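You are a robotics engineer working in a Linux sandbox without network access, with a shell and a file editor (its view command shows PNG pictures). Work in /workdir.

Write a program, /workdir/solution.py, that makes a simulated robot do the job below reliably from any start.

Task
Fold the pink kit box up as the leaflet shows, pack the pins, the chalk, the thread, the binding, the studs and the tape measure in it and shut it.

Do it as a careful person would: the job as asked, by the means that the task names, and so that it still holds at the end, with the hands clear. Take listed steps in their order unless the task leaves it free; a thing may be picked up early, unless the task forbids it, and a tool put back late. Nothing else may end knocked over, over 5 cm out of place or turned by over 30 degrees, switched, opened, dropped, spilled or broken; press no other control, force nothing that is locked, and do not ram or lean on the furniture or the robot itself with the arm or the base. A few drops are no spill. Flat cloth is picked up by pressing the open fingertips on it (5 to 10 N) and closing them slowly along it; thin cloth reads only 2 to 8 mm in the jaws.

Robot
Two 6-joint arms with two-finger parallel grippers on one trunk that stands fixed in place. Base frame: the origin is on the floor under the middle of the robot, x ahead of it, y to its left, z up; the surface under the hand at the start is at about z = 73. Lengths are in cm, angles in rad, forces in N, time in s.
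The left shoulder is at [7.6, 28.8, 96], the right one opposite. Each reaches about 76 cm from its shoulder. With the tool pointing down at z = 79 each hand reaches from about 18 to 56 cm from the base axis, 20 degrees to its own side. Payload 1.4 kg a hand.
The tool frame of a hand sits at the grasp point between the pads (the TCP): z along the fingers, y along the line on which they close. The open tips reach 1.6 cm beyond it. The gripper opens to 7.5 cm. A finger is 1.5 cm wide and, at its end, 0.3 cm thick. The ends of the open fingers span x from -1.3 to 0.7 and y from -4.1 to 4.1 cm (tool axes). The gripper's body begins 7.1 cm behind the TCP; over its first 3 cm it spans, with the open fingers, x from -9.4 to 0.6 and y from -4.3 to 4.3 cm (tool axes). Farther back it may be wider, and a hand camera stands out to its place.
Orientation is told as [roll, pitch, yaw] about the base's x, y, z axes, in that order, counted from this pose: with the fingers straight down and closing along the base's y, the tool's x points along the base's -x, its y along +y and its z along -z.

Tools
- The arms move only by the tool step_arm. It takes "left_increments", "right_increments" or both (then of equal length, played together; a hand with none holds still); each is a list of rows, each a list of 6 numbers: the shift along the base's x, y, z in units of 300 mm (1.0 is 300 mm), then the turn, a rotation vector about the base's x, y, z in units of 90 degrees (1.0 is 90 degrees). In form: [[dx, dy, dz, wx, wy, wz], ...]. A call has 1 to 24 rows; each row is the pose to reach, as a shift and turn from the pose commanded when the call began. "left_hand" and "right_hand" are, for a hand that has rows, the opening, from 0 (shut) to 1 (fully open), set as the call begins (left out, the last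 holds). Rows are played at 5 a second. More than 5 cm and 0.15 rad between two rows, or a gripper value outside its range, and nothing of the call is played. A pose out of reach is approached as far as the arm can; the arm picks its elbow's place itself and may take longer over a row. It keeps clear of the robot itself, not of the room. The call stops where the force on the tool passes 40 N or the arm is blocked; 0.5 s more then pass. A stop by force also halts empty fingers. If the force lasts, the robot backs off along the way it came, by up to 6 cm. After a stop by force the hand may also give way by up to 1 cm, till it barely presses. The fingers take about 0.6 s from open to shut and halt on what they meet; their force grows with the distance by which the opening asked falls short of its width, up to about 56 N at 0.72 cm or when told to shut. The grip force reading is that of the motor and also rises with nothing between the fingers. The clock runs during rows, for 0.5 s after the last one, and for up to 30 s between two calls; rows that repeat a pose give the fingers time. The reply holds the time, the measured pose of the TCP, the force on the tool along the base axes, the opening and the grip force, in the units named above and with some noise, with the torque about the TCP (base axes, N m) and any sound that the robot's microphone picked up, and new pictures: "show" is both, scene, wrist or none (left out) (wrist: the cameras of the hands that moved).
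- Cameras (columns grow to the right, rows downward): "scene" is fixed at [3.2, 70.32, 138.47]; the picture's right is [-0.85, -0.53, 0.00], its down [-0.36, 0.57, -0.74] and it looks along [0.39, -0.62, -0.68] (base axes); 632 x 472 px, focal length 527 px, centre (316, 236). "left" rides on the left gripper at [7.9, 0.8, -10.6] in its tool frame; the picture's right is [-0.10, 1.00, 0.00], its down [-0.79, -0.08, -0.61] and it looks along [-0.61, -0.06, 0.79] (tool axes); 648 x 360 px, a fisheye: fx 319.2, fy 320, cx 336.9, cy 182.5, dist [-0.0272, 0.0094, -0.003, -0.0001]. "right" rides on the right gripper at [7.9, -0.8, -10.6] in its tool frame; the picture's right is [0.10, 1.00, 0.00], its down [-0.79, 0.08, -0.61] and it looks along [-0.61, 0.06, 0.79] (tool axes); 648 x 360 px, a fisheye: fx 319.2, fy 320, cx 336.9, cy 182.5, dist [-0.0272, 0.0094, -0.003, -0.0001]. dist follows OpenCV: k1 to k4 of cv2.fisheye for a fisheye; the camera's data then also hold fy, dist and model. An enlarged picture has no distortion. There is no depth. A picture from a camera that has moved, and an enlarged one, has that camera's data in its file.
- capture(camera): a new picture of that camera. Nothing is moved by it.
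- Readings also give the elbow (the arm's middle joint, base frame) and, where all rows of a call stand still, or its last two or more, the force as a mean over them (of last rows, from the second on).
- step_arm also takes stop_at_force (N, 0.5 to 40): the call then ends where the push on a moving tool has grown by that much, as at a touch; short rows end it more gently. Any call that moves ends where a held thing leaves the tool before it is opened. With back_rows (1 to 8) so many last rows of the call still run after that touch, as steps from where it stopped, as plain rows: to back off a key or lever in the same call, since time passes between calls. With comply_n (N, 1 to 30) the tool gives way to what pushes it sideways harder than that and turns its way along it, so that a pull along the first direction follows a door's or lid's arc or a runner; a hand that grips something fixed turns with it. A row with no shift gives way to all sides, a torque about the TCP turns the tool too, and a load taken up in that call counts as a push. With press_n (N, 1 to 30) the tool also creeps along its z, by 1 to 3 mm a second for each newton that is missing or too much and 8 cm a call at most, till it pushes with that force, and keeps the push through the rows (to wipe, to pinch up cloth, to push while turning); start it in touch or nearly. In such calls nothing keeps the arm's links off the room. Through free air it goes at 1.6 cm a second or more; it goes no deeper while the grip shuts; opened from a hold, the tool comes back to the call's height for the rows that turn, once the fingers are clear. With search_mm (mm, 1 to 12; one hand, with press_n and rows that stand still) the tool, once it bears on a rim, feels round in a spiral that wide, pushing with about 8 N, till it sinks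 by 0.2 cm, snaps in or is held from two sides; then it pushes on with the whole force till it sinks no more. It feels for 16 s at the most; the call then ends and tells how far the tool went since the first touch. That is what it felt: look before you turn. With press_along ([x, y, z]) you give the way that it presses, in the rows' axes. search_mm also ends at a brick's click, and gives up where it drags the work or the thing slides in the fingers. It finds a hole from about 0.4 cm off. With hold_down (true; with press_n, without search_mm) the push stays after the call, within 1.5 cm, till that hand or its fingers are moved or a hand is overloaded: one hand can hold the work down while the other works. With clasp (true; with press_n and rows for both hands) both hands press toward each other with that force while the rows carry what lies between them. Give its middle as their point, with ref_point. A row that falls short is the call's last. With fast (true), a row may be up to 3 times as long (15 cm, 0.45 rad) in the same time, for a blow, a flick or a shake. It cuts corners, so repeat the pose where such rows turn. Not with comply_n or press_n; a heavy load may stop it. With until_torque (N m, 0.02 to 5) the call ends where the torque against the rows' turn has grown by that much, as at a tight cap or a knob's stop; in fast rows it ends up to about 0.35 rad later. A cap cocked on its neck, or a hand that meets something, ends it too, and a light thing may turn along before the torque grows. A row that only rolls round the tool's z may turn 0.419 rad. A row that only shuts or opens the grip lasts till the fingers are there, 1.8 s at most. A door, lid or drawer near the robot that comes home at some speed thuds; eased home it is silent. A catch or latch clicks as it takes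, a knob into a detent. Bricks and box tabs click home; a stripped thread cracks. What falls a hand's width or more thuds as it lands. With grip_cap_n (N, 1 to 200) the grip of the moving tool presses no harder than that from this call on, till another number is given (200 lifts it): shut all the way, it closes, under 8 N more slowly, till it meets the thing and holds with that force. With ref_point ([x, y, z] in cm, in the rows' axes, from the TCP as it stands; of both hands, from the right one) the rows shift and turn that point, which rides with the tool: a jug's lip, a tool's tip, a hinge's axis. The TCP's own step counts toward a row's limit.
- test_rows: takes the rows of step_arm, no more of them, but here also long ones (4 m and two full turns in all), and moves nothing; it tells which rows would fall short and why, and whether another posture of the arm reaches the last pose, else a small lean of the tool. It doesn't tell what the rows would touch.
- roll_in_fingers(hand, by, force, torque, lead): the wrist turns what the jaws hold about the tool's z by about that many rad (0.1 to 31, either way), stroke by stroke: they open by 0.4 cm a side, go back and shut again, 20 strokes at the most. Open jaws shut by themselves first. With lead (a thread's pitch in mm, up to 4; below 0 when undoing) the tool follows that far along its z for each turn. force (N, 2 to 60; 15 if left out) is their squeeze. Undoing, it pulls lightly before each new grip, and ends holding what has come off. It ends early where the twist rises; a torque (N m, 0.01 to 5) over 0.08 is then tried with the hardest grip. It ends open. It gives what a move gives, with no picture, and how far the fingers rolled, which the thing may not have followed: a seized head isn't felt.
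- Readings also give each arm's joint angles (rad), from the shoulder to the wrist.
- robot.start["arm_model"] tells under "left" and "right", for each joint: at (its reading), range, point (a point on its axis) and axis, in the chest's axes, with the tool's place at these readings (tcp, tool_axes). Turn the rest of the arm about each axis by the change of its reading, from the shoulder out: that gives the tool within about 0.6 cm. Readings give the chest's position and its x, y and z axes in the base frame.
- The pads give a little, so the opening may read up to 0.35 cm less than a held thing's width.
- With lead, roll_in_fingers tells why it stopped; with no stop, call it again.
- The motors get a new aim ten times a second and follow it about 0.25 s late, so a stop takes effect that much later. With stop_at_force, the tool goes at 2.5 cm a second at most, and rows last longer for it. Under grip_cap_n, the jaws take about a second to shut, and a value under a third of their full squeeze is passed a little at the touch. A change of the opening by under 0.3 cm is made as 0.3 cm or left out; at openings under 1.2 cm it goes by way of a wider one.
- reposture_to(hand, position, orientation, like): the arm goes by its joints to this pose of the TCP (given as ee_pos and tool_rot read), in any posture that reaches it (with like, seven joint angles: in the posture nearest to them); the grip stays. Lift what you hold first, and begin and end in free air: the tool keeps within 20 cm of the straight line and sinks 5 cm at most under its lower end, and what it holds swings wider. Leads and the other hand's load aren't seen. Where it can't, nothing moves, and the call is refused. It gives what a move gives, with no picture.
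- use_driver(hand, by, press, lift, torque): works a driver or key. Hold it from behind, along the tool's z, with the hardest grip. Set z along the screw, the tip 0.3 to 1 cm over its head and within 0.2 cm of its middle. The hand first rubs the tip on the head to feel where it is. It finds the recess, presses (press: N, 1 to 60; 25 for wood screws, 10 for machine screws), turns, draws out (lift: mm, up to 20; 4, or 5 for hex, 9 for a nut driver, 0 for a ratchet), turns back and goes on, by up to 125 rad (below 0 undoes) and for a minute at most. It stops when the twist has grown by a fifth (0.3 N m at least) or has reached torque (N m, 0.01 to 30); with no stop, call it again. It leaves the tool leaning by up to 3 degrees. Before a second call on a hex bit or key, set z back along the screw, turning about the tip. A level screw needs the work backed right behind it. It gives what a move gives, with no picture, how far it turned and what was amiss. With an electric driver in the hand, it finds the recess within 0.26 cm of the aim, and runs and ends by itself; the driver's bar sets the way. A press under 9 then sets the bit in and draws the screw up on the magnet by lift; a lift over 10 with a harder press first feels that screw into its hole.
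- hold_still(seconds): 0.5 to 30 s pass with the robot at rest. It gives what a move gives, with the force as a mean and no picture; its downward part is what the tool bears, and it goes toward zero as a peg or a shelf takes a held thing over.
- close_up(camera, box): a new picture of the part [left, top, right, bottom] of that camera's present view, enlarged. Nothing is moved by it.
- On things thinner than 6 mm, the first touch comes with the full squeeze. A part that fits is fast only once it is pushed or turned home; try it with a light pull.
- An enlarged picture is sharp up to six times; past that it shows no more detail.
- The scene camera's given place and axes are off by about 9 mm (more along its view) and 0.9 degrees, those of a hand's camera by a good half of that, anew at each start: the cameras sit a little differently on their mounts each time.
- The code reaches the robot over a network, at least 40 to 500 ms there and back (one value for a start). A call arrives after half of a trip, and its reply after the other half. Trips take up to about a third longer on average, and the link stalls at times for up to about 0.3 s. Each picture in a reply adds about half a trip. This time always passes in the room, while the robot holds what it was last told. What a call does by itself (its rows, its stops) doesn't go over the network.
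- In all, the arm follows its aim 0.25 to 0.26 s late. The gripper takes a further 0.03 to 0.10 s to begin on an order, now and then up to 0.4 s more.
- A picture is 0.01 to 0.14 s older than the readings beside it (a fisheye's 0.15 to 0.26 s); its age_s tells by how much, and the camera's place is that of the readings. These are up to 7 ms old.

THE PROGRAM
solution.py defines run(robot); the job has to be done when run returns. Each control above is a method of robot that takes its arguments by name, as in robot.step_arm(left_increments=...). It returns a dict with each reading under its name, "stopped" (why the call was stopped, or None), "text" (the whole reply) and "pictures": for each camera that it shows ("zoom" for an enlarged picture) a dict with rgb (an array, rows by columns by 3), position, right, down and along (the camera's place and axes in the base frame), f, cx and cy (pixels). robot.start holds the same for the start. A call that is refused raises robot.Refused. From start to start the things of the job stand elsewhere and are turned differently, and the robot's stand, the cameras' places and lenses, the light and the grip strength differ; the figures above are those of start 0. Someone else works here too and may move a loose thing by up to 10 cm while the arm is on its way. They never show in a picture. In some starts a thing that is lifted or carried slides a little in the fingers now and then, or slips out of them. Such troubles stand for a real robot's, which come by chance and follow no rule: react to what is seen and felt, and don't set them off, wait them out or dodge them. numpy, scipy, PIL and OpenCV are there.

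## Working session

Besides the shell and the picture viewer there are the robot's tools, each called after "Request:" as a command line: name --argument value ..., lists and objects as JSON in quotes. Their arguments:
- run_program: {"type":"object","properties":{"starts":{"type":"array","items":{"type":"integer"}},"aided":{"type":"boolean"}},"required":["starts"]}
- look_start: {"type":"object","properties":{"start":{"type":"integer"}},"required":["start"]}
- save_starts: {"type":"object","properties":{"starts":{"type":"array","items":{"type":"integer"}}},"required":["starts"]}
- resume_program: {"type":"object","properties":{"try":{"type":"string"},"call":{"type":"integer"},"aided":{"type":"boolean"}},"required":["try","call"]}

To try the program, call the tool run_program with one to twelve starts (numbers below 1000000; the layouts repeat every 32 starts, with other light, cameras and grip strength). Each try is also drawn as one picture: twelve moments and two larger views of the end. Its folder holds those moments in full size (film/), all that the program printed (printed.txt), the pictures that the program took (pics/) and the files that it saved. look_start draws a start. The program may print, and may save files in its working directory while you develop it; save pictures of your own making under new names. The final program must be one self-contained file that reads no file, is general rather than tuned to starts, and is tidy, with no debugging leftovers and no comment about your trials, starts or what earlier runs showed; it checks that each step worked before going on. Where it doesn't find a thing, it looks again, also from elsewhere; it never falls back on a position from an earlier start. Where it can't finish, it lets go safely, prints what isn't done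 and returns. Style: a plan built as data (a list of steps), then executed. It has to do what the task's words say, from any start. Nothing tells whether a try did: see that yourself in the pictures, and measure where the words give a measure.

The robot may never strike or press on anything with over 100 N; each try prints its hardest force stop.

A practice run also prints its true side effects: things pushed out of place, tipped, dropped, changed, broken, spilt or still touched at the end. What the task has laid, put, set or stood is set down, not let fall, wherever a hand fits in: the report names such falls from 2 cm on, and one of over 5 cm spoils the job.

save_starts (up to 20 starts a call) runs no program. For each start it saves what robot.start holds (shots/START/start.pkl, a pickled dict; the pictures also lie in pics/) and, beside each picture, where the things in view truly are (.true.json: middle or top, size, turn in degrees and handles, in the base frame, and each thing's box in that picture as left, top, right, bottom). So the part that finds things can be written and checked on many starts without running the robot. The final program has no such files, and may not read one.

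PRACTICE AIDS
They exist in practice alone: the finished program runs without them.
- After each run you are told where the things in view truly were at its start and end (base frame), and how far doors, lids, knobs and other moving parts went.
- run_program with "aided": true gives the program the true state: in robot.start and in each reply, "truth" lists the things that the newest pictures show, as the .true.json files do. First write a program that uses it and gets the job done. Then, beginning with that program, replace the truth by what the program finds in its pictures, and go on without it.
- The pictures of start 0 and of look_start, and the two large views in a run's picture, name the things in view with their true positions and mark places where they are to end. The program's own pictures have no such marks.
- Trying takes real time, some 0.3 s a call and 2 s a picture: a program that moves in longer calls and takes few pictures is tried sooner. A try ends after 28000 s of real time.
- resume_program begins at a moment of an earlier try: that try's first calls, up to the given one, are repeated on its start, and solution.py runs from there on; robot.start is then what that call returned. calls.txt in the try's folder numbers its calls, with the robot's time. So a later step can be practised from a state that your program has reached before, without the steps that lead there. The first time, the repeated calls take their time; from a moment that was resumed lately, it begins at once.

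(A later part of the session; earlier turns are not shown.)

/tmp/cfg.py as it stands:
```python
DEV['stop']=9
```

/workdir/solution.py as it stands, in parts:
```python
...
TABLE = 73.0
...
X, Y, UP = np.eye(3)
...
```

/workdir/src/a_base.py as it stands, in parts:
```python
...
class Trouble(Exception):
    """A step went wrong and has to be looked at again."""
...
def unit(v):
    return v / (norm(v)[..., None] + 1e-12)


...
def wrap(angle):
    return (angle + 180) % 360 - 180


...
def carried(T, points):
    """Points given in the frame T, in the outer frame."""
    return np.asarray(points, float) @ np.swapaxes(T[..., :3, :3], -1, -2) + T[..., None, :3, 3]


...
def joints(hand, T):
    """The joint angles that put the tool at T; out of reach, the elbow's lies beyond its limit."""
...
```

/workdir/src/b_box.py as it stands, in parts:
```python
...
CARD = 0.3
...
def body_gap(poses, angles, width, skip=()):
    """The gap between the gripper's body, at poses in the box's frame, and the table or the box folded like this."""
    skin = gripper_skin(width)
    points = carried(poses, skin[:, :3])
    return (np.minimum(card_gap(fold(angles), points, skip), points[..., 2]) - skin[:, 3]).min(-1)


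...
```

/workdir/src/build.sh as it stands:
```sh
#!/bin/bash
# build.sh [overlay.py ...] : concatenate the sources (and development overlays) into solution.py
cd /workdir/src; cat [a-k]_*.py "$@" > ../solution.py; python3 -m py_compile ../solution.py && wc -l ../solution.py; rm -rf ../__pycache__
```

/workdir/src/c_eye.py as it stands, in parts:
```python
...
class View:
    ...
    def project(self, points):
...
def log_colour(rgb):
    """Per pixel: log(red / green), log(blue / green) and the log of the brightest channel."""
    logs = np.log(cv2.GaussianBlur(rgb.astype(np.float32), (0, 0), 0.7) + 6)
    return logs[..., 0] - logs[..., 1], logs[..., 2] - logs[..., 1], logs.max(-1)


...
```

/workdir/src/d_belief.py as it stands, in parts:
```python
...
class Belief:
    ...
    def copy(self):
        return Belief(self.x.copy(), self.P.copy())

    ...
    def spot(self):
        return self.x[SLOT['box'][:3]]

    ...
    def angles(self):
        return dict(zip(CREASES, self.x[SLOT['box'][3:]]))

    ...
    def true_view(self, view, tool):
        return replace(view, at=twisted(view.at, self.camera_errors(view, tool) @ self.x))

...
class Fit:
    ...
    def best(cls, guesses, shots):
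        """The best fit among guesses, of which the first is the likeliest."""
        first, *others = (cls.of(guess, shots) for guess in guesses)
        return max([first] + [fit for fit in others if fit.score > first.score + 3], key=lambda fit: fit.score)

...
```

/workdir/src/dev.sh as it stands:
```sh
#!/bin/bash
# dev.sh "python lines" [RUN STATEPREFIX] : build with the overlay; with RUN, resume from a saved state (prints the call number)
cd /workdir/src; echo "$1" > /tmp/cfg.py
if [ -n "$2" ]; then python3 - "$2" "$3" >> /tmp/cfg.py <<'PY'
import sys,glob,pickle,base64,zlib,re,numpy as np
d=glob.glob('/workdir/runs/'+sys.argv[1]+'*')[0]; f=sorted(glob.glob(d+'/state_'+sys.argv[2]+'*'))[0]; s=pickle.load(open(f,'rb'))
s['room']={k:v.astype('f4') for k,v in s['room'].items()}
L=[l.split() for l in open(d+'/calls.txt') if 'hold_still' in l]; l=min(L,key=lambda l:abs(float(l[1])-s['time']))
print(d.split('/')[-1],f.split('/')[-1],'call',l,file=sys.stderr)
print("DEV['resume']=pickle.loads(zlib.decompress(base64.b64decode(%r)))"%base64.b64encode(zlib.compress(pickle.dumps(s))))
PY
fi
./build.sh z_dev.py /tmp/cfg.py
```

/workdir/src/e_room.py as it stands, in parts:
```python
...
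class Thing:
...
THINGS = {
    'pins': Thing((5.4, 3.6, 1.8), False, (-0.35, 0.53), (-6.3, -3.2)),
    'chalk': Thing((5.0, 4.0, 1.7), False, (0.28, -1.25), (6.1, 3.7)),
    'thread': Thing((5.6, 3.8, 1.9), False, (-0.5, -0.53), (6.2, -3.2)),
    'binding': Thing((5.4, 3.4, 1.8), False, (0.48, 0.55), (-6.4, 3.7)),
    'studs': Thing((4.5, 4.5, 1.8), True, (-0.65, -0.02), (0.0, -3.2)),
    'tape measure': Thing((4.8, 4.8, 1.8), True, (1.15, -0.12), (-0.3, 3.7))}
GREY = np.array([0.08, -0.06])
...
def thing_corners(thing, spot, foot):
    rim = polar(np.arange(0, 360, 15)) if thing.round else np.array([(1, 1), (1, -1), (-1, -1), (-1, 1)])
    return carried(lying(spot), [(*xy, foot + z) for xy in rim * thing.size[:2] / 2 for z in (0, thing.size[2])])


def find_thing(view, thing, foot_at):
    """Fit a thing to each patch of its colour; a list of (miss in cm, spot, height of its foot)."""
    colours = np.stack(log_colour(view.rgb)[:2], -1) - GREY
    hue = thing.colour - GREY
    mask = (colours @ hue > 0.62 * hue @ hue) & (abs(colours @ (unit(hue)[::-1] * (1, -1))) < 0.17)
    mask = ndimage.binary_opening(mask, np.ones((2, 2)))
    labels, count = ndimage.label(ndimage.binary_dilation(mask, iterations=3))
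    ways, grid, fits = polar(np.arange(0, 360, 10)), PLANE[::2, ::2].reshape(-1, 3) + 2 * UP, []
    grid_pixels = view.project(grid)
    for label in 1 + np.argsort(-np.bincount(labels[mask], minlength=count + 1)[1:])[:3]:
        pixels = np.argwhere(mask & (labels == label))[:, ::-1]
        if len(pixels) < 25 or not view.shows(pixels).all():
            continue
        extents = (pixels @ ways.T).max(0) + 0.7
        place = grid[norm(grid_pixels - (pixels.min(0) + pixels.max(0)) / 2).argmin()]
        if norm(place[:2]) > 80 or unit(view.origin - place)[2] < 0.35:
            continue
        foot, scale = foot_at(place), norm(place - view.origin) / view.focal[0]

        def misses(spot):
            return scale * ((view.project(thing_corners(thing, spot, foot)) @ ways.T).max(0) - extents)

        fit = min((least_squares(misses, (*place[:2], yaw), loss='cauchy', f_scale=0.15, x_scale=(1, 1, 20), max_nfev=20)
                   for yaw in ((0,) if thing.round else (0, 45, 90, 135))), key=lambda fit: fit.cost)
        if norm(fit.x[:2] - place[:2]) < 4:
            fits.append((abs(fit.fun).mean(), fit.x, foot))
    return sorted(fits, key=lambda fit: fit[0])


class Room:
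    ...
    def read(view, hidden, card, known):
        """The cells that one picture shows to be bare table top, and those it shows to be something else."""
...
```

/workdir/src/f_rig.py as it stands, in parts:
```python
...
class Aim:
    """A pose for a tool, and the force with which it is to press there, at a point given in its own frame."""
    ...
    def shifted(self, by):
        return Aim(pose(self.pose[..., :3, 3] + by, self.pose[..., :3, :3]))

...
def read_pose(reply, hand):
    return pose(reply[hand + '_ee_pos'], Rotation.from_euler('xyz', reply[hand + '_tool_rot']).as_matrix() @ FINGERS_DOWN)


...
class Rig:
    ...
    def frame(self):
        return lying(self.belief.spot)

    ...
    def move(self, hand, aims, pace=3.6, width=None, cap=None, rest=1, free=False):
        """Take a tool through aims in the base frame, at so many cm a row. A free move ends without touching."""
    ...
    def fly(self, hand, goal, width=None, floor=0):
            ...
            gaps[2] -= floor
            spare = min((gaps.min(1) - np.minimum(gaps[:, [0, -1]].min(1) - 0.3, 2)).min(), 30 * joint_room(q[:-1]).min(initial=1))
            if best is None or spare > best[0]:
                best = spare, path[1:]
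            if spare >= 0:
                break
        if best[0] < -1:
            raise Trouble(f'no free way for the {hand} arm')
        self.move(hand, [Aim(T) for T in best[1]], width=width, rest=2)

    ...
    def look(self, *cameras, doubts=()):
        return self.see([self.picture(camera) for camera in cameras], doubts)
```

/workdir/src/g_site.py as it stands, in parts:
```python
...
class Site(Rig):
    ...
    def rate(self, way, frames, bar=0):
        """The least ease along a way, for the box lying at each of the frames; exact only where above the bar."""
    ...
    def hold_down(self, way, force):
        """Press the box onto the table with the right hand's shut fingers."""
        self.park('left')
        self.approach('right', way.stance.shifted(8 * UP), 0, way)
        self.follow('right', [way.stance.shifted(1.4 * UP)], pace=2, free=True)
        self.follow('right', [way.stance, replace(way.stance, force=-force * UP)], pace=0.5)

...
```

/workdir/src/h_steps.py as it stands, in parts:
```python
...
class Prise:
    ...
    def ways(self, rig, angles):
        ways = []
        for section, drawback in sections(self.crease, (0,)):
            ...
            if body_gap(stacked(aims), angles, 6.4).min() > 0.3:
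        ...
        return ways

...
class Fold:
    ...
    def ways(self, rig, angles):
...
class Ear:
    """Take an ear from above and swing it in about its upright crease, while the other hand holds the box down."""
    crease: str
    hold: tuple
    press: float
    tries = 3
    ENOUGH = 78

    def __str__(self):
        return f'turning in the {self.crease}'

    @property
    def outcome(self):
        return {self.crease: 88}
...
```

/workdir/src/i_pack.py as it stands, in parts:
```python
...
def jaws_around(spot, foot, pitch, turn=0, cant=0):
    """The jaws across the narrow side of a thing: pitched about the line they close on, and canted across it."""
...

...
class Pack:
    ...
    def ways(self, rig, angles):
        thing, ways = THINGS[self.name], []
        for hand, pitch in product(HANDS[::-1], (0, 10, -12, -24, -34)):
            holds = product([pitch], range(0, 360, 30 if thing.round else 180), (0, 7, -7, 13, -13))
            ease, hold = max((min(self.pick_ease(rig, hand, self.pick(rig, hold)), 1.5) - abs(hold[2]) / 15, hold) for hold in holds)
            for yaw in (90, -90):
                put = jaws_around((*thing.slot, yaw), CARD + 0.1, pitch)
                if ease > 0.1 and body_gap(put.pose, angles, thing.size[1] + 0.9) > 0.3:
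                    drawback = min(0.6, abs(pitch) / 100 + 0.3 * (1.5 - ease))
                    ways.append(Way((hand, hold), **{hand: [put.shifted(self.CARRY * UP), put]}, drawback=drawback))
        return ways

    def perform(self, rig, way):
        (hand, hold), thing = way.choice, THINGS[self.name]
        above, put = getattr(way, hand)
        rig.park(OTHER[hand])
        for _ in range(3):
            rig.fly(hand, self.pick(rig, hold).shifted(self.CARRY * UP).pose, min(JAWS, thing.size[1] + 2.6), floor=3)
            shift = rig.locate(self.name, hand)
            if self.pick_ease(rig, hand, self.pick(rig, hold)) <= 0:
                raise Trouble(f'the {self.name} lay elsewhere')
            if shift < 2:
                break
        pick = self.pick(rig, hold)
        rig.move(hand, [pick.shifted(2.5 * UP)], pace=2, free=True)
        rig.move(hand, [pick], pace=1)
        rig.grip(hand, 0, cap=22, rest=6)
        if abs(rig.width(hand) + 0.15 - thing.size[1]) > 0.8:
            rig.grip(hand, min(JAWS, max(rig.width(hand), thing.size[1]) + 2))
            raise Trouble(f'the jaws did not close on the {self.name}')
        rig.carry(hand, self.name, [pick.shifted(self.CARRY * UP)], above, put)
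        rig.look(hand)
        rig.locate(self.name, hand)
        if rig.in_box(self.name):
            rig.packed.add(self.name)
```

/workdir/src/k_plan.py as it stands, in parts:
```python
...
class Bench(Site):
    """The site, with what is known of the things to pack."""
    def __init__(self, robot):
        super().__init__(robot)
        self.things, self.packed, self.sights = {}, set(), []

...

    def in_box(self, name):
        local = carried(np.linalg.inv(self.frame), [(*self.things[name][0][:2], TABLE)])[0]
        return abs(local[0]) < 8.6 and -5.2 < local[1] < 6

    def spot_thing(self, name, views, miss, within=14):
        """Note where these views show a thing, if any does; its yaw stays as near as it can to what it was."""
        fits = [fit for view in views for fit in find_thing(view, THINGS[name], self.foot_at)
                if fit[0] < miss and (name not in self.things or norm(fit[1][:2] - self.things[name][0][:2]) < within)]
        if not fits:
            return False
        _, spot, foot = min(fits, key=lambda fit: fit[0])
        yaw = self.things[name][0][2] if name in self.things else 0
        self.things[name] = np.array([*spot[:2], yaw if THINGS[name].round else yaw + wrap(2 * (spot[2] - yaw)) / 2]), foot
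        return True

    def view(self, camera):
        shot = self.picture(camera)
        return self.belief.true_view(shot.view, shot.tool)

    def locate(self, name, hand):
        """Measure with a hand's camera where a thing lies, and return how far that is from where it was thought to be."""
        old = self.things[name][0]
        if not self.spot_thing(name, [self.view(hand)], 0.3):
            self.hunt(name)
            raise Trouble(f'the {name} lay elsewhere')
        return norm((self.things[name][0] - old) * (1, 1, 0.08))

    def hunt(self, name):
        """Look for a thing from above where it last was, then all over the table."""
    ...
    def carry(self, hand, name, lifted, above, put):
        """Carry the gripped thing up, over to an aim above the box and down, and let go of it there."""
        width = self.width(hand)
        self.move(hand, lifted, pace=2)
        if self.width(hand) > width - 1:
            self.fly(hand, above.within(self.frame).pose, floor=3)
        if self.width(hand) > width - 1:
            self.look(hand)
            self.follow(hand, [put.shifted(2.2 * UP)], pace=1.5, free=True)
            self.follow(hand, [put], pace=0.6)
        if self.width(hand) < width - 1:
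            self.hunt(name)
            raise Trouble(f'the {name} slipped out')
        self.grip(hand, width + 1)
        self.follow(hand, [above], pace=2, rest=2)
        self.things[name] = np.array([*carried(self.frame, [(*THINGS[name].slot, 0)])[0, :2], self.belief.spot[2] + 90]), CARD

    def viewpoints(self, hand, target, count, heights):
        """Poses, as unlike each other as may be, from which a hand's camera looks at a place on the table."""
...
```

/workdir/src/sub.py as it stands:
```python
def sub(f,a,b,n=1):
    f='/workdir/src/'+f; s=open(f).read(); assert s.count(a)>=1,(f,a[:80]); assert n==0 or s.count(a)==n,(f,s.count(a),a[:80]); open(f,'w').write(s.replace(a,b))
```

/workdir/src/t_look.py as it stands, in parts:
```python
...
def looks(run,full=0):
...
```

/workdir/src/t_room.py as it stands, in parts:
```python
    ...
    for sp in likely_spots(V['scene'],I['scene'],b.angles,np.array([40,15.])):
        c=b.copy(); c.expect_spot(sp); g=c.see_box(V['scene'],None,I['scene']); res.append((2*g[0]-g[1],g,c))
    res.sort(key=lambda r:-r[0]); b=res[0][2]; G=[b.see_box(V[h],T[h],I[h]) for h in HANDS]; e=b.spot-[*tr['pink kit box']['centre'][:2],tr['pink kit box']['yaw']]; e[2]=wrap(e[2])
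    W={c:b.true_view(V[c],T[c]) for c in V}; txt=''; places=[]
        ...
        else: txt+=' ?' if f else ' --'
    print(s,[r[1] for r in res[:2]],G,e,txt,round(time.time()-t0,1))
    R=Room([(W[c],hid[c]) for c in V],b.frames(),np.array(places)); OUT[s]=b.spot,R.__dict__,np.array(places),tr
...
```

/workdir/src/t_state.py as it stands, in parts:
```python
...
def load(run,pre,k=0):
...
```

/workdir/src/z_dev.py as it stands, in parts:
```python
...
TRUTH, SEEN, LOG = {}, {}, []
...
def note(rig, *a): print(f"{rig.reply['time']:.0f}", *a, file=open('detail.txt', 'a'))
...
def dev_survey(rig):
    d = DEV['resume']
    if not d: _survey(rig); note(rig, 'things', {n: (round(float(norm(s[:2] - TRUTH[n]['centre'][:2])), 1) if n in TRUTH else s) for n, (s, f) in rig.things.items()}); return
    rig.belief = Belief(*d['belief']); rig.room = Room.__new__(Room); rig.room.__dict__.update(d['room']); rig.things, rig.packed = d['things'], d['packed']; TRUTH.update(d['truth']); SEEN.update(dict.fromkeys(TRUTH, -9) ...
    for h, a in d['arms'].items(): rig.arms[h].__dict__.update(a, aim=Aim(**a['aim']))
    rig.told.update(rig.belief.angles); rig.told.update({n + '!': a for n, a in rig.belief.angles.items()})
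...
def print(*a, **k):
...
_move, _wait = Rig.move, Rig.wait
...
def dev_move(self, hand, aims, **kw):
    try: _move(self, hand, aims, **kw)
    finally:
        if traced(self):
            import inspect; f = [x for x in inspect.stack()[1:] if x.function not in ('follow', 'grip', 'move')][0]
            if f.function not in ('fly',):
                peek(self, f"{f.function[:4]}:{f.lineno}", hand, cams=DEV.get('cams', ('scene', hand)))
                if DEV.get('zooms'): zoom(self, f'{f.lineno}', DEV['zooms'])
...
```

```bash
cd /workdir/src; python3 - <<'E'
import sys; sys.path.insert(0,'/workdir/src')
from sub import sub
sub('e_room.py','''        def misses(spot):
            return scale * ((view.project(thing_corners(thing, spot, foot)) @ ways.T).max(0) - extents)
''','''        def misses(spot):
            """The patch should reach as far as the whole thing, but its sides may be too dark to show their colour."""
            reach = view.project(thing_corners(thing, spot, foot)) @ ways.T - extents
            top, whole = reach[1::2].max(0), reach.max(0)
            return scale * (0.85 * (np.maximum(top, 0) + np.minimum(whole, 0)) + 0.15 * whole)
''')
sub('e_room.py',"loss='cauchy', f_scale=0.15","loss='cauchy', f_scale=0.12")
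sub('k_plan.py',"self.things, self.packed, self.sights = {}, set(), []","self.things, self.packed, self.sights = {}, {}, []")
sub('k_plan.py','''    def in_box(self, name):
        local = carried(np.linalg.inv(self.frame), [(*self.things[name][0][:2], TABLE)])[0]
        return abs(local[0]) < 8.6 and -5.2 < local[1] < 6

''','')
sub('k_plan.py','''yaw + wrap(2 * (spot[2] - yaw)) / 2]), foot
        return True
''','''yaw + wrap(2 * (spot[2] - yaw)) / 2]), foot
        x, y, _ = carried(np.linalg.inv(self.frame), [(*spot[:2], TABLE)])[0]
        self.packed.pop(name, None)
        if abs(x) < 9.2 and abs(y) < 6.6:
            self.packed[name] = np.array([x, y, spot[2] - self.belief.spot[2]])
        return True
''')
sub('k_plan.py','''            self.hunt(name)
            raise Trouble(f'the {name} lay elsewhere')
''','''            self.hunt(name)
            raise Trouble(f'the {name} could not be seen at first')
''')
sub('i_pack.py','''        rig.locate(self.name, hand)
        if rig.in_box(self.name):
            rig.packed.add(self.name)
''','''        rig.locate(self.name, hand)
''')
sub('f_rig.py',"self.move(hand, [Aim(T) for T in best[1]], width=width, rest=2)","self.move(hand, [Aim(T) for T in best[1]], width=width, rest=2, free=True)")
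sub('g_site.py',"[way.stance.shifted(1.4 * UP)], pace=2, free=True)","[way.stance.shifted(3 * UP), way.stance.shifted(1.8 * UP)], pace=1.8, free=True)")
sub('h_steps.py','''    press: float
    tries = 3''','''    press: float
    tries = 6''')
sub('z_dev.py','''    try: _move(self, hand, aims, **kw)
''','''    try:
        _move(self, hand, aims, **kw); off = (read_pose(self.reply, hand) - self.arms[hand].aim.pose)[:3, 3]
        if kw.get('free'): print(hand[0], round(self.reply['time']), *off.round(2), *np.degrees(self.arms[hand].trim).round(2), *joints(hand, self.arms[hand].aim.pose).round(2), file=open('free.txt', 'a'))
''')
sub('z_dev.py',"rig.things, rig.packed = d['things'], d['packed'];","rig.things, rig.packed = d['things'], d['packed'] or {};")
open('z_dev.py','a').write('''_spot = Bench.spot_thing
def dev_spot(self, name, views, miss, *a):
    ok = _spot(self, name, views, miss, *a)
    if hasattr(self, 'plan'):
        t = TRUTH.get(name); s = self.things.get(name, [0 * UP])[0]; fits = [round(f[0], 2) for v in views for f in find_thing(v, THINGS[name], self.foot_at)]
        note(self, ' thing', name, ok, np.array(fits).round(2).tolist(), t and np.r_[s[:2] - t['centre'][:2], wrap(2 * (s[2] - t['yaw'])) / 2 * (not THINGS[name].round)], t and t['tilt'] or '', self.packed.get(name, ''))
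    return ok
Bench.spot_thing = dev_spot
''')
E
cd /workdir; src/dev.sh "DEV.update(stop=24,trace=[23],only=('back wall','lid'))" 069 17
```

```text
2281 ../solution.py069_start28 state_17_1404.9.pkl call ['629', '1404.9', 's', 'hold_still']
```

Request:
resume_program --try "069_start28" --call 629 --aided true

```text
start 28: the program ran to its end; ended at 1537 s after 82 calls; force stops 1, the hardest at 40 N; side effects: none; picture: runs/070_start28/film.png
truly, at the start (base frame, cm): pink kit box middle [32.7, 8.0, 73.1], turned -87.0 degrees; pins middle [40.3, -15.1, 74.8], turned -32.0 degrees; pink kit box inside top [32.9, 8.1, 73.3], turned -87.0 degrees; chalk middle [42.8, -28.0, 74.7], turned -42.0 degrees; thread middle [29.7, -29.7, 74.8], turned -28.0 degrees; binding middle [37.5, -35.3, 74.8], turned -39.0 degrees; studs middle [48.1, -20.7, 74.8], turned -36.0 degrees; tape measure middle [35.2, -22.5, 74.8], turned -36.0 degrees; pink kit box front wall middle [22.2, 7.4, 73.1], turned to -0.0 degrees (shut 90.0, open 0.0); pink kit box right front ear middle [22.8, -5.6, 73.1], turned to -0.0 degrees (shut 90.0, open 0.0); small work board middle [38.9, -25.2, 73.4], turned -36.0 degrees; pink kit box right side middle [33.5, -5.0, 73.1], turned to 0.0 degrees (shut 90.0, open 0.0); pink kit box wall top middle [19.4, 7.3, 73.1], turned to -0.0 degrees (shut 90.0, open 0.0); pink kit box inner wall middle [16.7, 7.1, 73.1], turned to -0.0 degrees (shut 90.0, open 0.0); pink kit box back wall middle [43.3, 8.7, 73.1], turned to -0.0 degrees (shut 90.0, open 0.0); pink kit box right back ear middle [44.0, -4.4, 73.1], turned to 0.0 degrees (shut 90.0, open 0.0)
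truly, at the end (base frame, cm): pink kit box middle [36.6, 5.0, 73.1], turned 30.0 degrees; pins middle [32.6, -0.8, 74.2], turned 119.0 degrees; chalk middle [42.8, -28.0, 74.7], turned -42.0 degrees; studs middle [48.1, -20.8, 74.8], turned -36.0 degrees; pink kit box right lid wing middle [35.0, 28.2, 75.0], turned to 93.7 degrees (shut 90.0, open 0.0); small work board middle [38.9, -25.2, 73.4], turned -36.0 degrees; pink kit box right back ear middle [39.6, 15.7, 75.5], turned to 89.8 degrees (shut 90.0, open 0.0); pink kit box lid flap middle [22.1, 30.5, 74.8], turned to 57.7 degrees (shut 90.0, open 0.0); pink kit box lid middle [26.4, 22.9, 73.2], turned to -0.0 degrees (shut 90.0, open 0.0); pink kit box right side middle [45.8, 10.2, 75.6], turned to 90.1 degrees (shut 90.0, open 0.0); pink kit box back wall middle [31.4, 14.2, 73.2], turned to 0.0 degrees (shut 90.0, open 0.0); pink kit box wall top middle [40.4, -1.9, 78.0], turned to 80.0 degrees (shut 90.0, open 0.0); pink kit box front wall middle [40.6, -2.1, 75.6], turned to 89.5 degrees (shut 90.0, open 0.0); pink kit box inner wall middle [40.3, -1.5, 75.7], turned to 99.0 degrees (shut 90.0, open 0.0); pink kit box left lid wing middle [17.5, 18.2, 75.0], turned to 93.0 degrees (shut 90.0, open 0.0)
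truly, parts that move: pink kit box front wall turns from 90 (shut) to 0 (open) degrees: -0 at the start, -0 to 89.5 on the way, 89.5 at the end; pink kit box right front ear turns from 90 (shut) to 0 (open) degrees: -0 at the start, -0 to 89.6 on the way, 89.6 at the end; pink kit box right side turns from 90 (shut) to 0 (open) degrees: 0 at the start, 0 to 90.1 on the way, 90.1 at the end; pink kit box wall top turns from 90 (shut) to 0 (open) degrees: -0 at the start, -0 to 80.7 on the way, 80 at the end; pink kit box inner wall turns from 90 (shut) to 0 (open) degrees: -0 at the start, -0 to 99 on the way, 99 at the end; pink kit box back wall turns from 90 (shut) to 0 (open) degrees: -0 at the start, -0.7 to 0.9 on the way, 0 at the end; pink kit box right back ear turns from 90 (shut) to 0 (open) degrees: 0 at the start, -5.9 to 154.2 on the way, 89.8 at the end; pink kit box left back ear turns from 90 (shut) to 0 (open) degrees: -7.3 at the start, -7.3 to 147.2 on the way, 85.4 at the end
While packing the pins: the pins could not be seen at first
While packing the chalk: there is no place at which both hands can do it
While packing the chalk: there is no place at which both hands can do it
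While packing the chalk: there is no place at which both hands can do it
While packing the chalk: there is no place at which both hands can do it
While packing the chalk: there is no place at which both hands can do it
While packing the chalk: there is no place at which both hands can do it
Not done: packing the chalk, packing the thread, packing the binding, packing the studs, packing the tape measure, raising the back wall, shutting the lid
cpu 36
```

```bash
cd /workdir; ./det; awk '{print $1,$2,$3,$4,$5}' $(ls -d runs/*|tail -1)/free.txt | tr '\n' ';'
```

```text
/workdir/runs/070_start28
1406 == 17 packing the pins ('right', (0, 180, 0)) 2.0
1413 thing pins True [0.04] [-0.7 0.1 1. ] 
1429 see r 0.91 (44,12,25) e[-0.8 -0.2 0.6] lfe=86/90
1435 see r 0.91 (44,12,25) e[-0.8 -0.2 0.6]
1435 thing pins False [0.33] [-0.6 -0.3 0.6] 
1445 thing pins True [0.17, 0.29] [-0.7 -0.5 -0.5] [-6.6 -3.3 448.9]
While packing the pins: the pins could not be seen at first
1453 see slr 0.97 (44,12,24) e[-0.8 -0.2 0.4] lf=53/58
1454 slide ('right side', 0) [43.6 12.3 -335.6] [35.6 4.3 -329.6]
1464 see l 0.95 (44,12,24) e[-0.8 -0.2 0.4]
1479 see ls 0.88 !f14/32 (36,5,30) e[-0.7 -0.3 -0. ]
While packing the chalk: there is no place at which both hands can do it
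1491 see slr 0.93 (36,5,30) e[-0.7 -0.2 0.2] lf=58/58
While packing the chalk: there is no place at which both hands can do it
1500 see slr 0.98 (36,5,30) e[-0.7 -0.2 0.2]
While packing the chalk: there is no place at which both hands can do it
1508 see slr 0.98 (36,5,30) e[-0.7 -0.2 0.3]
While packing the chalk: there is no place at which both hands can do it
1516 see slr 0.97 (36,5,30) e[-0.7 -0.2 0.2]
While packing the chalk: there is no place at which both hands can do it
1525 see slr 0.98 (36,5,30) e[-0.7 -0.3 0.3]
While packing the chalk: there is no place at which both hands can do it
1533 see slr 0.98 (36,5,30) e[-0.7 -0.2 0.3]
1536 see slr 0.93 (36,5,30) e[-0.7 -0.2 0.3]
Not done: packing the chalk, packing the thread, packing the binding, packing the studs, packing the tape measure, raising the back wall, shutting the lid
cpu 36
l 1409 0.12 -0.06 0.12;r 1413 0.31 0.0 0.05;r 1415 0.13 -0.08 -0.07;r 1429 -0.13 -0.03 -0.02;r 1430 0.01 -0.07 -0.24;r 1441 0.03 -0.09 0.25;l 1445 0.26 0.3 0.21;l 1453 -0.27 -0.39 -0.39;l 1464 -0.17 -0.25 -0.25;l 1466 -0.12 -0.21 -0.13;l 1491 0.2 -0.31 1.03;
```

```bash
cd /workdir; python3 - <<'E'
exec(open('/workdir/src/t_state.py').read())
for k in (0,1):
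  rig,plan=load('070','18',k); st=plan[18]; print(rig.belief.spot,{n:round(a) for n,a in rig.belief.angles.items()}, rig.things['chalk'])
  ws=st.ways(rig,rig.belief.angles); print(len(ws),[(w.choice,round(w.drawback,2),rig.rate(w,rig.frame[None])[0].round(1)) for w in ws])
  for pitch in (0,10,-12):
    for yaw in (90,-90): print(pitch,yaw,body_gap(jaws_around((*THINGS['chalk'].slot,yaw),CARD+.1,pitch).pose,rig.belief.angles,4.9))
import sys; sys.argv=['x']; __name__='x'
exec(open('/workdir/src/t_look.py').read())
l=[l for l in looks('070',1) if abs(l['t']-1435)<1][0]; s=l['S'][0]; v=l['after'].true_view(s.view,s.tool)
f=find_thing(v,THINGS['pins'],lambda p:CARD); print(f)
colours = np.stack(log_colour(v.rgb)[:2], -1) - GREY; hue=THINGS['pins'].colour-GREY
mask = (colours @ hue > 0.62 * hue @ hue) & (abs(colours @ (unit(hue)[::-1] * (1, -1))) < 0.17)
o=v.rgb.copy(); o[mask]=0,255,255
for p in v.project(thing_corners(THINGS['pins'],f[0][1],CARD)): cv2.circle(o,tuple(p.astype(int).tolist()),1,(255,255,0),-1)
cv2.imwrite('/tmp/a.png',cv2.resize(o[20:180,260:420,::-1],None,fx=3,fy=3,interpolation=0))
E
```

```text
[  43.59   12.29 -335.56] {'front wall': 90, 'wall top': 81, 'inner wall': 99, 'back wall': 0, 'lid': 2, 'lid flap': 53, 'left side': 90, 'left front ear': 86, 'left back ear': 86, 'left wing': 95, 'right side': 90, 'right front ear': 89, 'right back ear': 91, 'right wing': 95} (array([ 42.75, -28.82, -39.85]), 0.9)
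6 [(('right', (0, 180, 0)), 0.0, np.float64(-1.2)), (('right', (0, 180, 0)), 0.0, np.float64(-1.2)), (('right', (-12, 180, 0)), 0.12, np.float64(-1.2)), (('right', (-12, 180, 0)), 0.12, np.float64(-1.2)), (('right', (-24, 180, 0)), 0.24, np.float64(-1.2)), (('right', (-24, 180, 0)), 0.24, np.float64(-1.2))]
0 90 0.343962038256703
0 -90 0.343962038256703
10 90 0.12009969234526885
10 -90 -0.1265258340747315
-12 90 0.3422665803754553
-12 -90 0.3422665803754553
[  35.87    4.78 -329.85] {'front wall': 90, 'wall top': 82, 'inner wall': 99, 'back wall': -1, 'lid': 1, 'lid flap': 58, 'left side': 90, 'left front ear': 86, 'left back ear': 85, 'left wing': 94, 'right side': 90, 'right front ear': 89, 'right back ear': 90, 'right wing': 95} (array([ 42.75, -28.82, -39.85]), 0.9)
0 []
0 90 0.2857797741108023
0 -90 0.2857797741108023
10 90 0.12154905895429557
10 -90 -0.08010381976468817
-12 90 0.2849402283979662
-12 -90 0.2849402283979662
[(np.float64(0.34422018030867885), array([ 38.9,   7. , 120.5]), 0.3)]
```

View /tmp/a.png

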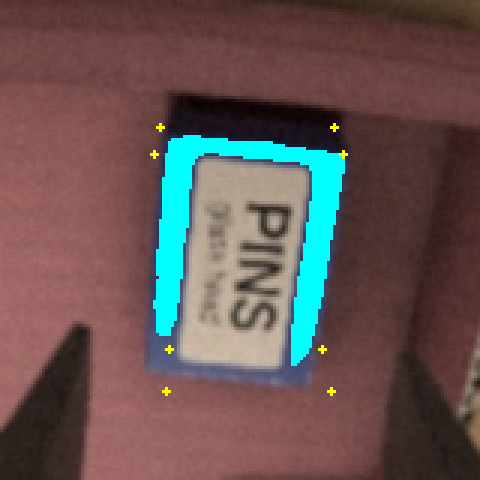

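```bash
cd /workdir/src; python3 - <<'E'
import sys; sys.path.insert(0,'/workdir/src')
from sub import sub
for a,b in (('(-6.3, -3.2)','(-6.1, -3.2)'),('(6.1, 3.7)','(5.85, 3.7)'),('(6.2, -3.2)','(5.95, -3.2)'),('(-6.4, 3.7)','(-6.2, 3.7)'),('(0.0, -3.2)','(-0.1, -3.2)')): sub('e_room.py',a,b)
sub('e_room.py','''    colours = np.stack(log_colour(view.rgb)[:2], -1) - GREY
    hue = thing.colour - GREY
    mask = (colours @ hue > 0.62 * hue @ hue) & (abs(colours @ (unit(hue)[::-1] * (1, -1))) < 0.17)
    mask = ndimage.binary_opening(mask, np.ones((2, 2)))
''','''    *colours, bright = log_colour(view.rgb)
    colours, hue = np.stack(colours, -1) - GREY, thing.colour - GREY
    strength, aside = colours @ hue / (hue @ hue), abs(colours @ (unit(hue)[::-1] * (1, -1)))
    shaded_pink = (colours[..., 0] > 0.3) & (abs(colours[..., 1]) < 0.2) & ((colours[..., 0] < 0.75) | (bright < 4.2))
    mask = ndimage.binary_opening((strength > 0.62) & (aside < 0.17) & ~shaded_pink, np.ones((2, 2)))
    mask = ndimage.binary_dilation(mask, iterations=12, mask=(strength > 0.48) & (aside < 0.24) & ~shaded_pink)
''')
sub('e_room.py',"(pixels @ ways.T).max(0) + 0.7","(pixels @ ways.T).max(0) + 0.5")
sub('i_pack.py',"thing.size[1] + 0.9) > 0.3","thing.size[1] + 0.9) > 0.1")
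sub('i_pack.py','''        rig.look(hand)
        rig.locate(self.name, hand)
''','''        rig.look(hand)
        rig.locate(self.name, hand, 0.6)
''')
sub('k_plan.py',"def locate(self, name, hand):","def locate(self, name, hand, miss=0.3):")
sub('k_plan.py',"[self.view(hand)], 0.3):","[self.view(hand)], miss):")
sub('k_plan.py',"self.belief.spot[2] + 90]), CARD\n","self.belief.spot[2] + 90]), CARD\n        self.packed[name] = np.array([*THINGS[name].slot, 90])\n")
E
python3 t_room.py 2>&1 | cut -d' ' -f1,14- | sed 's/^\([0-9]*\) .*\]/\1/' | head -40
```

```text
Traceback

)

ValueError: ambiguous. Use a.any() or a.all()
```

```bash
cd /workdir/src; sed -i "s/g=c.see_box(V\['scene'\],None,I\['scene'\]);/g=c.see_box(V['scene'],None,I['scene']).sum(1);/; s/G=\[b.see_box(V\[h\],T\[h\],I\[h\]) for/G=[b.see_box(V[h],T[h],I[h]).sum(1) for/; s/print(s,\[r\[1\] for r in res\[:2\]\],G,e,txt,round(time.time()-t0,1))/print(s,txt)/" t_room.py; python3 t_room.py 2>&1 | paste - - | cut -c1-200;  cd /workdir; src/dev.sh "DEV.update(stop=24,trace=[23],only=('back wall','lid'))" 070 18_145
```

```text
0  0.21/1.6/65 0.05/0.1/-1 0.13/0.2/-1 0.03/0.2/-1 0.04/0.3 0.12/0.2	1  0.03/0.8/-0 0.07/0.9/-0 0.04/0.9/-0 0.02/0.8/-0 0.04/0.9 0.10/1.0
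2  0.08/1.2/1 0.17/0.6/6 0.03/1.1/-1 0.04/1.1/0 0.09/1.5 0.11/0.8	3  0.04/0.7/0 0.06/0.6/-1 0.11/0.8/6 0.04/0.7/1 0.05/0.8 0.06/0.5
4  0.03/0.6/-2 0.11/0.6/-1 0.08/0.5/0 0.05/0.6/-4 0.04/0.8 0.09/0.9	5  0.77/5.0/-23 0.03/0.5/-1 0.04/0.6/0 0.03/0.6/-1 0.03/0.3 0.05/0.8
6  0.04/1.0/2 0.05/1.1/0 0.04/0.8/4 0.02/1.0/2 0.03/1.3 0.06/0.9	7  0.03/0.2/1 0.09/0.2/-1 0.06/0.3/-0 0.04/0.2/0 0.04/0.3 0.08/0.2
8  0.23/0.5/1 0.03/0.7/1 0.16/0.5/1 0.04/0.7/0 0.04/0.8 0.10/0.5	9  0.04/1.0/0 0.07/1.1/1 0.04/1.0/-1 0.05/1.6/-1 0.06/1.0 0.10/1.2
10  0.04/1.1/0 0.14/1.6/1 0.03/1.1/-1 0.04/1.1/-1 0.06/1.2 0.06/1.1	11  0.04/0.3/-0 0.07/0.7/2 0.04/0.4/-1 0.05/0.5/-1 0.38/0.5 0.05/0.4
12  0.16/1.3/-1 0.05/1.6/1 0.03/1.9/0 0.14/1.8/-2 0.04/1.6 0.05/1.8	13  0.13/1.5/4 0.17/1.6/-7 0.05/1.0/0 0.04/1.3/-0 0.08/1.6 0.05/1.2
14  0.17/0.7/2 0.15/0.2/1 0.02/0.2/-0 0.04/0.3/-0 0.05/0.5 0.09/0.4	15  0.15/0.3/3 0.05/0.5/-0 0.03/0.6/1 0.03/0.6/0 0.03/0.6 0.05/0.6
16  0.03/0.2/1 0.05/0.4/-1 0.12/1.1/1 0.03/0.3/-1 0.04/0.4 0.07/0.4	17  0.05/1.1/0 0.07/1.4/-1 0.05/1.4/0 0.05/1.3/1 0.04/1.0 0.10/1.4
18  0.17/0.3/-2 0.09/0.4/-1 0.04/0.4/0 0.03/0.4/0 0.05/0.5 0.07/0.7	19  0.03/1.6/-0 0.19/1.9/-6 0.10/1.9/2 0.17/2.3/10 0.04/1.3 0.10/1.9
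20  0.06/0.8/-1 0.25/0.8/-0 0.04/0.9/0 0.03/0.9/-2 0.05/1.1 0.07/1.0	21  0.04/0.4/-0 0.05/0.3/-0 0.05/0.5/0 0.04/0.7/0 0.04/0.3 0.06/0.8
22  0.03/0.3/-1 0.04/0.2/-1 0.16/0.4/0 0.04/0.2/-0 0.04/0.3 0.05/0.3	23  0.05/0.6/-0 0.05/0.4/-0 0.05/0.6/0 0.12/0.7/-6 0.04/0.4 0.07/0.3
24  0.03/0.5/-0 0.06/0.7/0 0.06/0.9/-1 0.04/0.8/0 0.05/0.4 0.10/0.7	25  0.05/0.3/0 0.12/0.4/0 0.04/0.4/-0 0.05/0.4/0 0.05/0.7 0.07/0.3
26  0.05/0.4/-1 0.07/0.2/0 0.03/0.2/-1 0.03/0.1/-1 0.03/0.3 0.07/0.3	27  0.04/1.9/2 0.18/1.2/2 0.03/1.5/1 0.03/1.6/1 0.08/1.8 0.05/1.5
28  0.15/1.0/1 0.06/1.0/1 0.04/0.9/0 0.11/1.0/0 0.05/1.2 0.04/1.1	29  0.14/0.9/3 0.04/1.0/0 0.03/0.7/0 0.02/1.0/0 0.05/1.2 0.03/0.8
30  0.07/0.9/1 0.06/1.0/2 0.17/1.2/-2 0.18/0.9/-2 0.03/0.7 0.08/1.0	31  0.31/1.6/-1 0.05/0.6/0 0.05/0.9/0 0.09/1.1/-7 0.03/0.5 0.06/0.9
2284 ../solution.py070_start28 state_18_1454.4.pkl call ['657', '1454.4', 's', 'hold_still']
```

Request:
resume_program --try "070_start28" --call 657 --aided true

```text
start 28: the program ran to its end; ended at 1759 s after 170 calls; force stops 0; side effects: none; picture: runs/071_start28/film.png
truly, at the start (base frame, cm): pink kit box middle [32.7, 8.0, 73.1], turned -87.0 degrees; pins middle [40.3, -15.1, 74.8], turned -32.0 degrees; pink kit box inside top [32.9, 8.1, 73.3], turned -87.0 degrees; chalk middle [42.8, -28.0, 74.7], turned -42.0 degrees; thread middle [29.7, -29.7, 74.8], turned -28.0 degrees; binding middle [37.5, -35.3, 74.8], turned -39.0 degrees; studs middle [48.1, -20.7, 74.8], turned -36.0 degrees; tape measure middle [35.2, -22.5, 74.8], turned -36.0 degrees; pink kit box front wall middle [22.2, 7.4, 73.1], turned to -0.0 degrees (shut 90.0, open 0.0); pink kit box right front ear middle [22.8, -5.6, 73.1], turned to -0.0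 degrees (shut 90.0, open 0.0); small work board middle [38.9, -25.2, 73.4], turned -36.0 degrees; pink kit box right side middle [33.5, -5.0, 73.1], turned to 0.0 degrees (shut 90.0, open 0.0); pink kit box wall top middle [19.4, 7.3, 73.1], turned to -0.0 degrees (shut 90.0, open 0.0); pink kit box inner wall middle [16.7, 7.1, 73.1], turned to -0.0 degrees (shut 90.0, open 0.0); pink kit box back wall middle [43.3, 8.7, 73.1], turned to -0.0 degrees (shut 90.0, open 0.0); pink kit box right back ear middle [44.0, -4.4, 73.1], turned to 0.0 degrees (shut 90.0, open 0.0)
truly, at the end (base frame, cm): pink kit box middle [32.8, 12.3, 73.1], turned 0.0 degrees; pins middle [26.6, 9.2, 74.2], turned 90.0 degrees; pink kit box inside top [32.8, 12.5, 73.3], turned 0.0 degrees; chalk middle [38.6, 16.2, 74.1], turned 90.0 degrees; thread middle [38.7, 9.2, 74.2], turned 91.0 degrees; binding middle [26.6, 16.1, 74.2], turned 90.0 degrees; studs middle [32.8, 9.5, 74.2], turned -65.0 degrees; tape measure middle [32.4, 16.4, 74.2], turned -66.0 degrees; pink kit box lid flap middle [32.8, 31.3, 91.2], turned to 57.8 degrees (shut 90.0, open 0.0); pink kit box lid middle [32.8, 28.0, 83.0], turned to 12.5 degrees (shut 90.0, open 0.0); pink kit box wall top middle [32.8, 4.5, 78.0], turned to 79.8 degrees (shut 90.0, open 0.0); pink kit box inner wall middle [32.8, 4.9, 75.7], turned to 99.2 degrees (shut 90.0, open 0.0); pink kit box front wall middle [32.8, 4.2, 75.6], turned to 89.5 degrees (shut 90.0, open 0.0); pink kit box left front ear middle [25.0, 4.5, 75.6], turned to 89.6 degrees (shut 90.0, open 0.0); pink kit box right lid wing middle [42.9, 26.6, 84.3], turned to 93.6 degrees (shut 90.0, open 0.0); pink kit box left lid wing middle [22.7, 26.6, 84.3], turned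 to 92.9 degrees (shut 90.0, open 0.0)
truly, parts that move: pink kit box front wall turns from 90 (shut) to 0 (open) degrees: -0 at the start, -0 to 89.5 on the way, 89.5 at the end; pink kit box right front ear turns from 90 (shut) to 0 (open) degrees: -0 at the start, -0 to 89.6 on the way, 89.6 at the end; pink kit box right side turns from 90 (shut) to 0 (open) degrees: 0 at the start, 0 to 90.5 on the way, 90.4 at the end; pink kit box wall top turns from 90 (shut) to 0 (open) degrees: -0 at the start, -0 to 80 on the way, 79.8 at the end; pink kit box inner wall turns from 90 (shut) to 0 (open) degrees: -0 at the start, -0 to 99.2 on the way, 99.2 at the end; pink kit box back wall turns from 90 (shut) to 0 (open) degrees: -0 at the start, -0 to -0 on the way, 0 at the end; pink kit box right back ear turns from 90 (shut) to 0 (open) degrees: 0 at the start, 0 to 89.8 on the way, 89.7 at the end; pink kit box lid flap turns from 90 (shut) to 0 (open) degrees: 57.8 at the start, 57.6 to 81.7 on the way, 57.8 at the end
stopped
cpu 24
```

```bash
cd /workdir; ./det
```

```text
/workdir/runs/071_start28
1456 slide ('right side', 0) [43.6 12.3 -335.6] [31.6 2.3 -365.6]
1466 see l 0.96 (44,12,24) e[-0.8 -0.2 0.4] lfe=86/90
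1481 see ls 0.96 (32,2,-6) e[-0.6 -0.2 0.3]
1483 == 18 packing the chalk ('right', (0, 180, 0)) 2.0
1491 thing chalk True [0.04] [-0.6 -0. 0.5] 
1508 see r 0.70 !lbe10/21 !lw5/11 (32,2,-6) e[-0.6 -0.2 0.4]
1517 see r 0.82 !lbe10/21 (32,2,-6) e[-0.6 -0.2 0.4]
1517 thing chalk True [0.07] [-0.6 -0.3 1. ] [5.8 3.8 450.6]
1520 == 19 packing the thread ('right', (0, 180, 0)) 2.0
1525 thing thread True [0.03] [-0.5 -0.1 0.4] 
1541 see r 0.97 (32,2,-6) e[-0.6 -0.2 0.5]
1548 see r 0.97 (32,2,-6) e[-0.6 -0.2 0.5]
1548 thing thread True [0.1] [-0.6 -0.2 0.9] [5.9 -3.2 450.4]
1549 == 20 packing the binding ('right', (0, 180, 0)) 2.0
1558 thing binding True [0.03] [-0.5 -0. 0.5] 
1571 see r 0.82 (32,2,-6) e[-0.6 -0.2 0.3]
1578 see r 0.87 (32,2,-6) e[-0.6 -0.2 0.3]
1578 thing binding True [0.06] [-0.6 -0.4 0.2] [-6.2 3.6 449.9]
1579 == 21 packing the studs ('right', (0, 300, 0)) 2.0
1585 thing studs True [0.04] [-0.4 -0.3 0. ] 
1598 see r 1.00 (32,2,-6) e[-0.6 -0.2 0.4]
1605 see r 0.99 (32,2,-6) e[-0.6 -0.2 0.4]
1605 thing studs True [0.1] [-0.6 -0.4 -0. ] [-0. -2.9 364.1]
1606 == 22 packing the tape measure ('right', (0, 300, 0)) 2.0
1611 thing tape measure True [0.13] [-0.4 -0.4 0. ] 
1624 see r 0.96 (32,2,-6) e[-0.6 -0.3 0.4]
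1630 see r 0.98 (32,2,-6) e[-0.5 -0.3 0.2]
1630 thing tape measure True [0.22] [-0.7 -0.2 -0. ] [-0.5 4.1 388.2]
1632 slide ('right side', 0) [32.1 2.2 -365.8] [32.1 12.2 -359.8]
1645 see l 0.93 (32,2,-6) e[-0.6 -0.2 0.2]
1661 see ls 0.96 (32,12,0) e[-0.7 -0.2 0.5]
1662 == 23 raising the back wall ([0, 0], 1, 0) 2.0
1674 see r 0.92 (32,12,0) e[-0.7 -0. 0.5]
1676 * hold:1299 [32.8, 12.2, 73.1] 0.0 0 r: F[0. 0.3 0.6] w0.0 off[0. 0.1 -0.1]
1680 * hold:1300 [32.8, 12.2, 73.1] 0.0 0 r: F[0.7 1.2 10.1] w0.0 off[-0.1 -0.2 -0.2]
1683 see l 0.97 (32,12,1) e[-0.7 -0.1 0.6] lf=58/58
1685 * take:1153 [32.8, 12.2, 73.1] 0.0 0 l=-0 lf=58 l: F[-0.3 0. 0.3] w3.32 off[0.1 0.1 -0.1]
1688 * take:1154 [32.8, 12.2, 73.1] 0.0 0 l=-0 lf=58 l: F[1.4 0.9 -1.6] w3.32 off[0. 0.1 0.1]
1689 * take:1155 [32.8, 12.2, 73.1] 0.0 0 l=-0 lf=58 l: F[-4.4 -3.2 1.6] w1.64 off[0.1 0.1 0.2]
1691 * take:1156 [32.8, 12.3, 73.1] 0.0 0 l=0 lf=82 l: F[2.2 2.1 -0.9] w0.21 off[0.2 -0.1 0.1]
1695 * lift:1887 [32.8, 12.3, 73.1] 0.0 0 l=13 lf=62 l: F[-1.3 3. -0.5] w0.21 off[0. -0.1 0.1]
1711 * wait15 [32.8, 12.3, 73.1] 0.0 0 l=12 lf=62 l: F[-2.2 1.9 -0.1] w0.21 off[0. -0.2 0.1]
1714 * lift:1889 [32.8, 12.4, 73.1] 0.0 0 l=2 lf=64 l: F[0.2 -0.4 2.4] w0.21 off[0.2 0.1 0.2]
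1716 * lift:1890 [32.8, 12.4, 73.1] 0.0 0 l=-0 lf=59 l: F[0.9 -0.4 1.2] w3.01 off[0.2 0.1 0.1]
1718 * lift:1891 [32.8, 12.4, 73.1] 0.0 0 lf=58 l: F[0. 0. -0.7] w3.01 off[-0.1 0. 0.1]
1718 see ls 0.91 (32,12,0) e[-0.7 -0.4 0.4] bw=22/0?
1724 * perf:1874 [32.8, 12.4, 73.1] 0.0 0 l=-0 lf=58 l: F[0.7 0.7 3. ] w0.0 off[0.1 0. -0.1]
1734 * perf:1875 [32.8, 12.3, 73.1] 0.0 0 l=27 lf=58 l: F[3.2 0.8 1.2] w0.0 off[0.3 0.1 0.1]
1747 * wait12 [32.8, 12.3, 73.1] 0.0 0 l=28 lf=58 l: F[0.4 1.4 1.3] w0.0 off[0.3 0.1 0. ]
1752 * perf:1877 [32.8, 12.3, 73.1] 0.0 0 l=12 lf=58 l: F[-1.8 -0.9 -0.7] w0.0 off[0. -0.1 0.2]
1754 * lift:1311 [32.8, 12.3, 73.1] 0.0 0 l=12 lf=58 r: F[-5. -4. -0.7] w0.0 off[-0.1 -0.1 0.1]
1754 see rs 0.87 (32,12,0) e[-0.7 -0.2 0.5] bw=42/0? l=16/12
stopped
cpu 24
```

```bash
cd /workdir; src/dev.sh "DEV.update(once=1,trace=[24],only=('back wall','lid'),cams=('scene','left','right'),zooms=36)" 071 24
```

```text
2284 ../solution.py071_start28 state_24_1758.6.pkl call ['827', '1758.6', 's', 'hold_still']
```

Request:
resume_program --try "071_start28" --call 827 --aided true

```text
start 28: the program ran to its end; ended at 1784 s after 39 calls; force stops 0; side effects: none; picture: runs/072_start28/film.png
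truly, at the start (base frame, cm): pink kit box middle [32.7, 8.0, 73.1], turned -87.0 degrees; pins middle [40.3, -15.1, 74.8], turned -32.0 degrees; pink kit box inside top [32.9, 8.1, 73.3], turned -87.0 degrees; chalk middle [42.8, -28.0, 74.7], turned -42.0 degrees; thread middle [29.7, -29.7, 74.8], turned -28.0 degrees; binding middle [37.5, -35.3, 74.8], turned -39.0 degrees; studs middle [48.1, -20.7, 74.8], turned -36.0 degrees; tape measure middle [35.2, -22.5, 74.8], turned -36.0 degrees; pink kit box front wall middle [22.2, 7.4, 73.1], turned to -0.0 degrees (shut 90.0, open 0.0); pink kit box right front ear middle [22.8, -5.6, 73.1], turned to -0.0 degrees (shut 90.0, open 0.0); small work board middle [38.9, -25.2, 73.4], turned -36.0 degrees; pink kit box right side middle [33.5, -5.0, 73.1], turned to 0.0 degrees (shut 90.0, open 0.0); pink kit box wall top middle [19.4, 7.3, 73.1], turned to -0.0 degrees (shut 90.0, open 0.0); pink kit box inner wall middle [16.7, 7.1, 73.1], turned to -0.0 degrees (shut 90.0, open 0.0); pink kit box back wall middle [43.3, 8.7, 73.1], turned to -0.0 degrees (shut 90.0, open 0.0); pink kit box right back ear middle [44.0, -4.4, 73.1], turned to 0.0 degrees (shut 90.0, open 0.0)
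truly, at the end (base frame, cm): pink kit box middle [32.9, 13.4, 73.1], turned 1.0 degrees; pins middle [26.7, 10.1, 74.2], turned 91.0 degrees; pink kit box inside top [32.9, 13.6, 73.3], turned 1.0 degrees; chalk middle [38.6, 17.3, 74.1], turned 91.0 degrees; thread middle [38.8, 10.2, 74.2], turned 91.0 degrees; binding middle [26.6, 17.0, 74.2], turned 90.0 degrees; studs middle [32.8, 10.4, 74.2], turned -65.0 degrees; tape measure middle [32.4, 17.3, 74.2], turned -65.0 degrees; pink kit box lid flap middle [32.6, 32.9, 90.9], turned to 57.8 degrees (shut 90.0, open 0.0); pink kit box right lid wing middle [42.8, 28.2, 84.1], turned to 93.6 degrees (shut 90.0, open 0.0); pink kit box lid middle [32.7, 29.4, 82.8], turned to 11.9 degrees (shut 90.0, open 0.0); pink kit box left lid wing middle [22.6, 27.9, 84.1], turned to 92.9 degrees (shut 90.0, open 0.0); pink kit box right back ear middle [40.7, 21.3, 75.5], turned to 90.0 degrees (shut 90.0, open 0.0); small work board middle [38.9, -25.2, 73.4], turned -36.0 degrees; pink kit box back wall middle [32.8, 23.3, 74.8], turned to 43.6 degrees (shut 90.0, open 0.0); pink kit box right side middle [43.5, 13.5, 75.6], turned to 90.3 degrees (shut 90.0, open 0.0)
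truly, parts that move: pink kit box front wall turns from 90 (shut) to 0 (open) degrees: -0 at the start, -0 to 89.5 on the way, 89.5 at the end; pink kit box right front ear turns from 90 (shut) to 0 (open) degrees: -0 at the start, -0 to 89.6 on the way, 89.6 at the end; pink kit box right side turns from 90 (shut) to 0 (open) degrees: 0 at the start, 0 to 90.5 on the way, 90.3 at the end; pink kit box wall top turns from 90 (shut) to 0 (open) degrees: -0 at the start, -0 to 80 on the way, 79.8 at the end; pink kit box inner wall turns from 90 (shut) to 0 (open) degrees: -0 at the start, -0 to 99.2 on the way, 99.2 at the end; pink kit box back wall turns from 90 (shut) to 0 (open) degrees: -0 at the start, -0 to 54.2 on the way, 43.6 at the end; pink kit box right back ear turns from 90 (shut) to 0 (open) degrees: 0 at the start, 0 to 90 on the way, 90 at the end; pink kit box right lid wing turns from 90 (shut) to 0 (open) degrees: 93.7 at the start, 93.6 to 93.7 on the way, 93.6 at the end
While shutting the lid: no free way for the left arm
stopped
cpu 2
```

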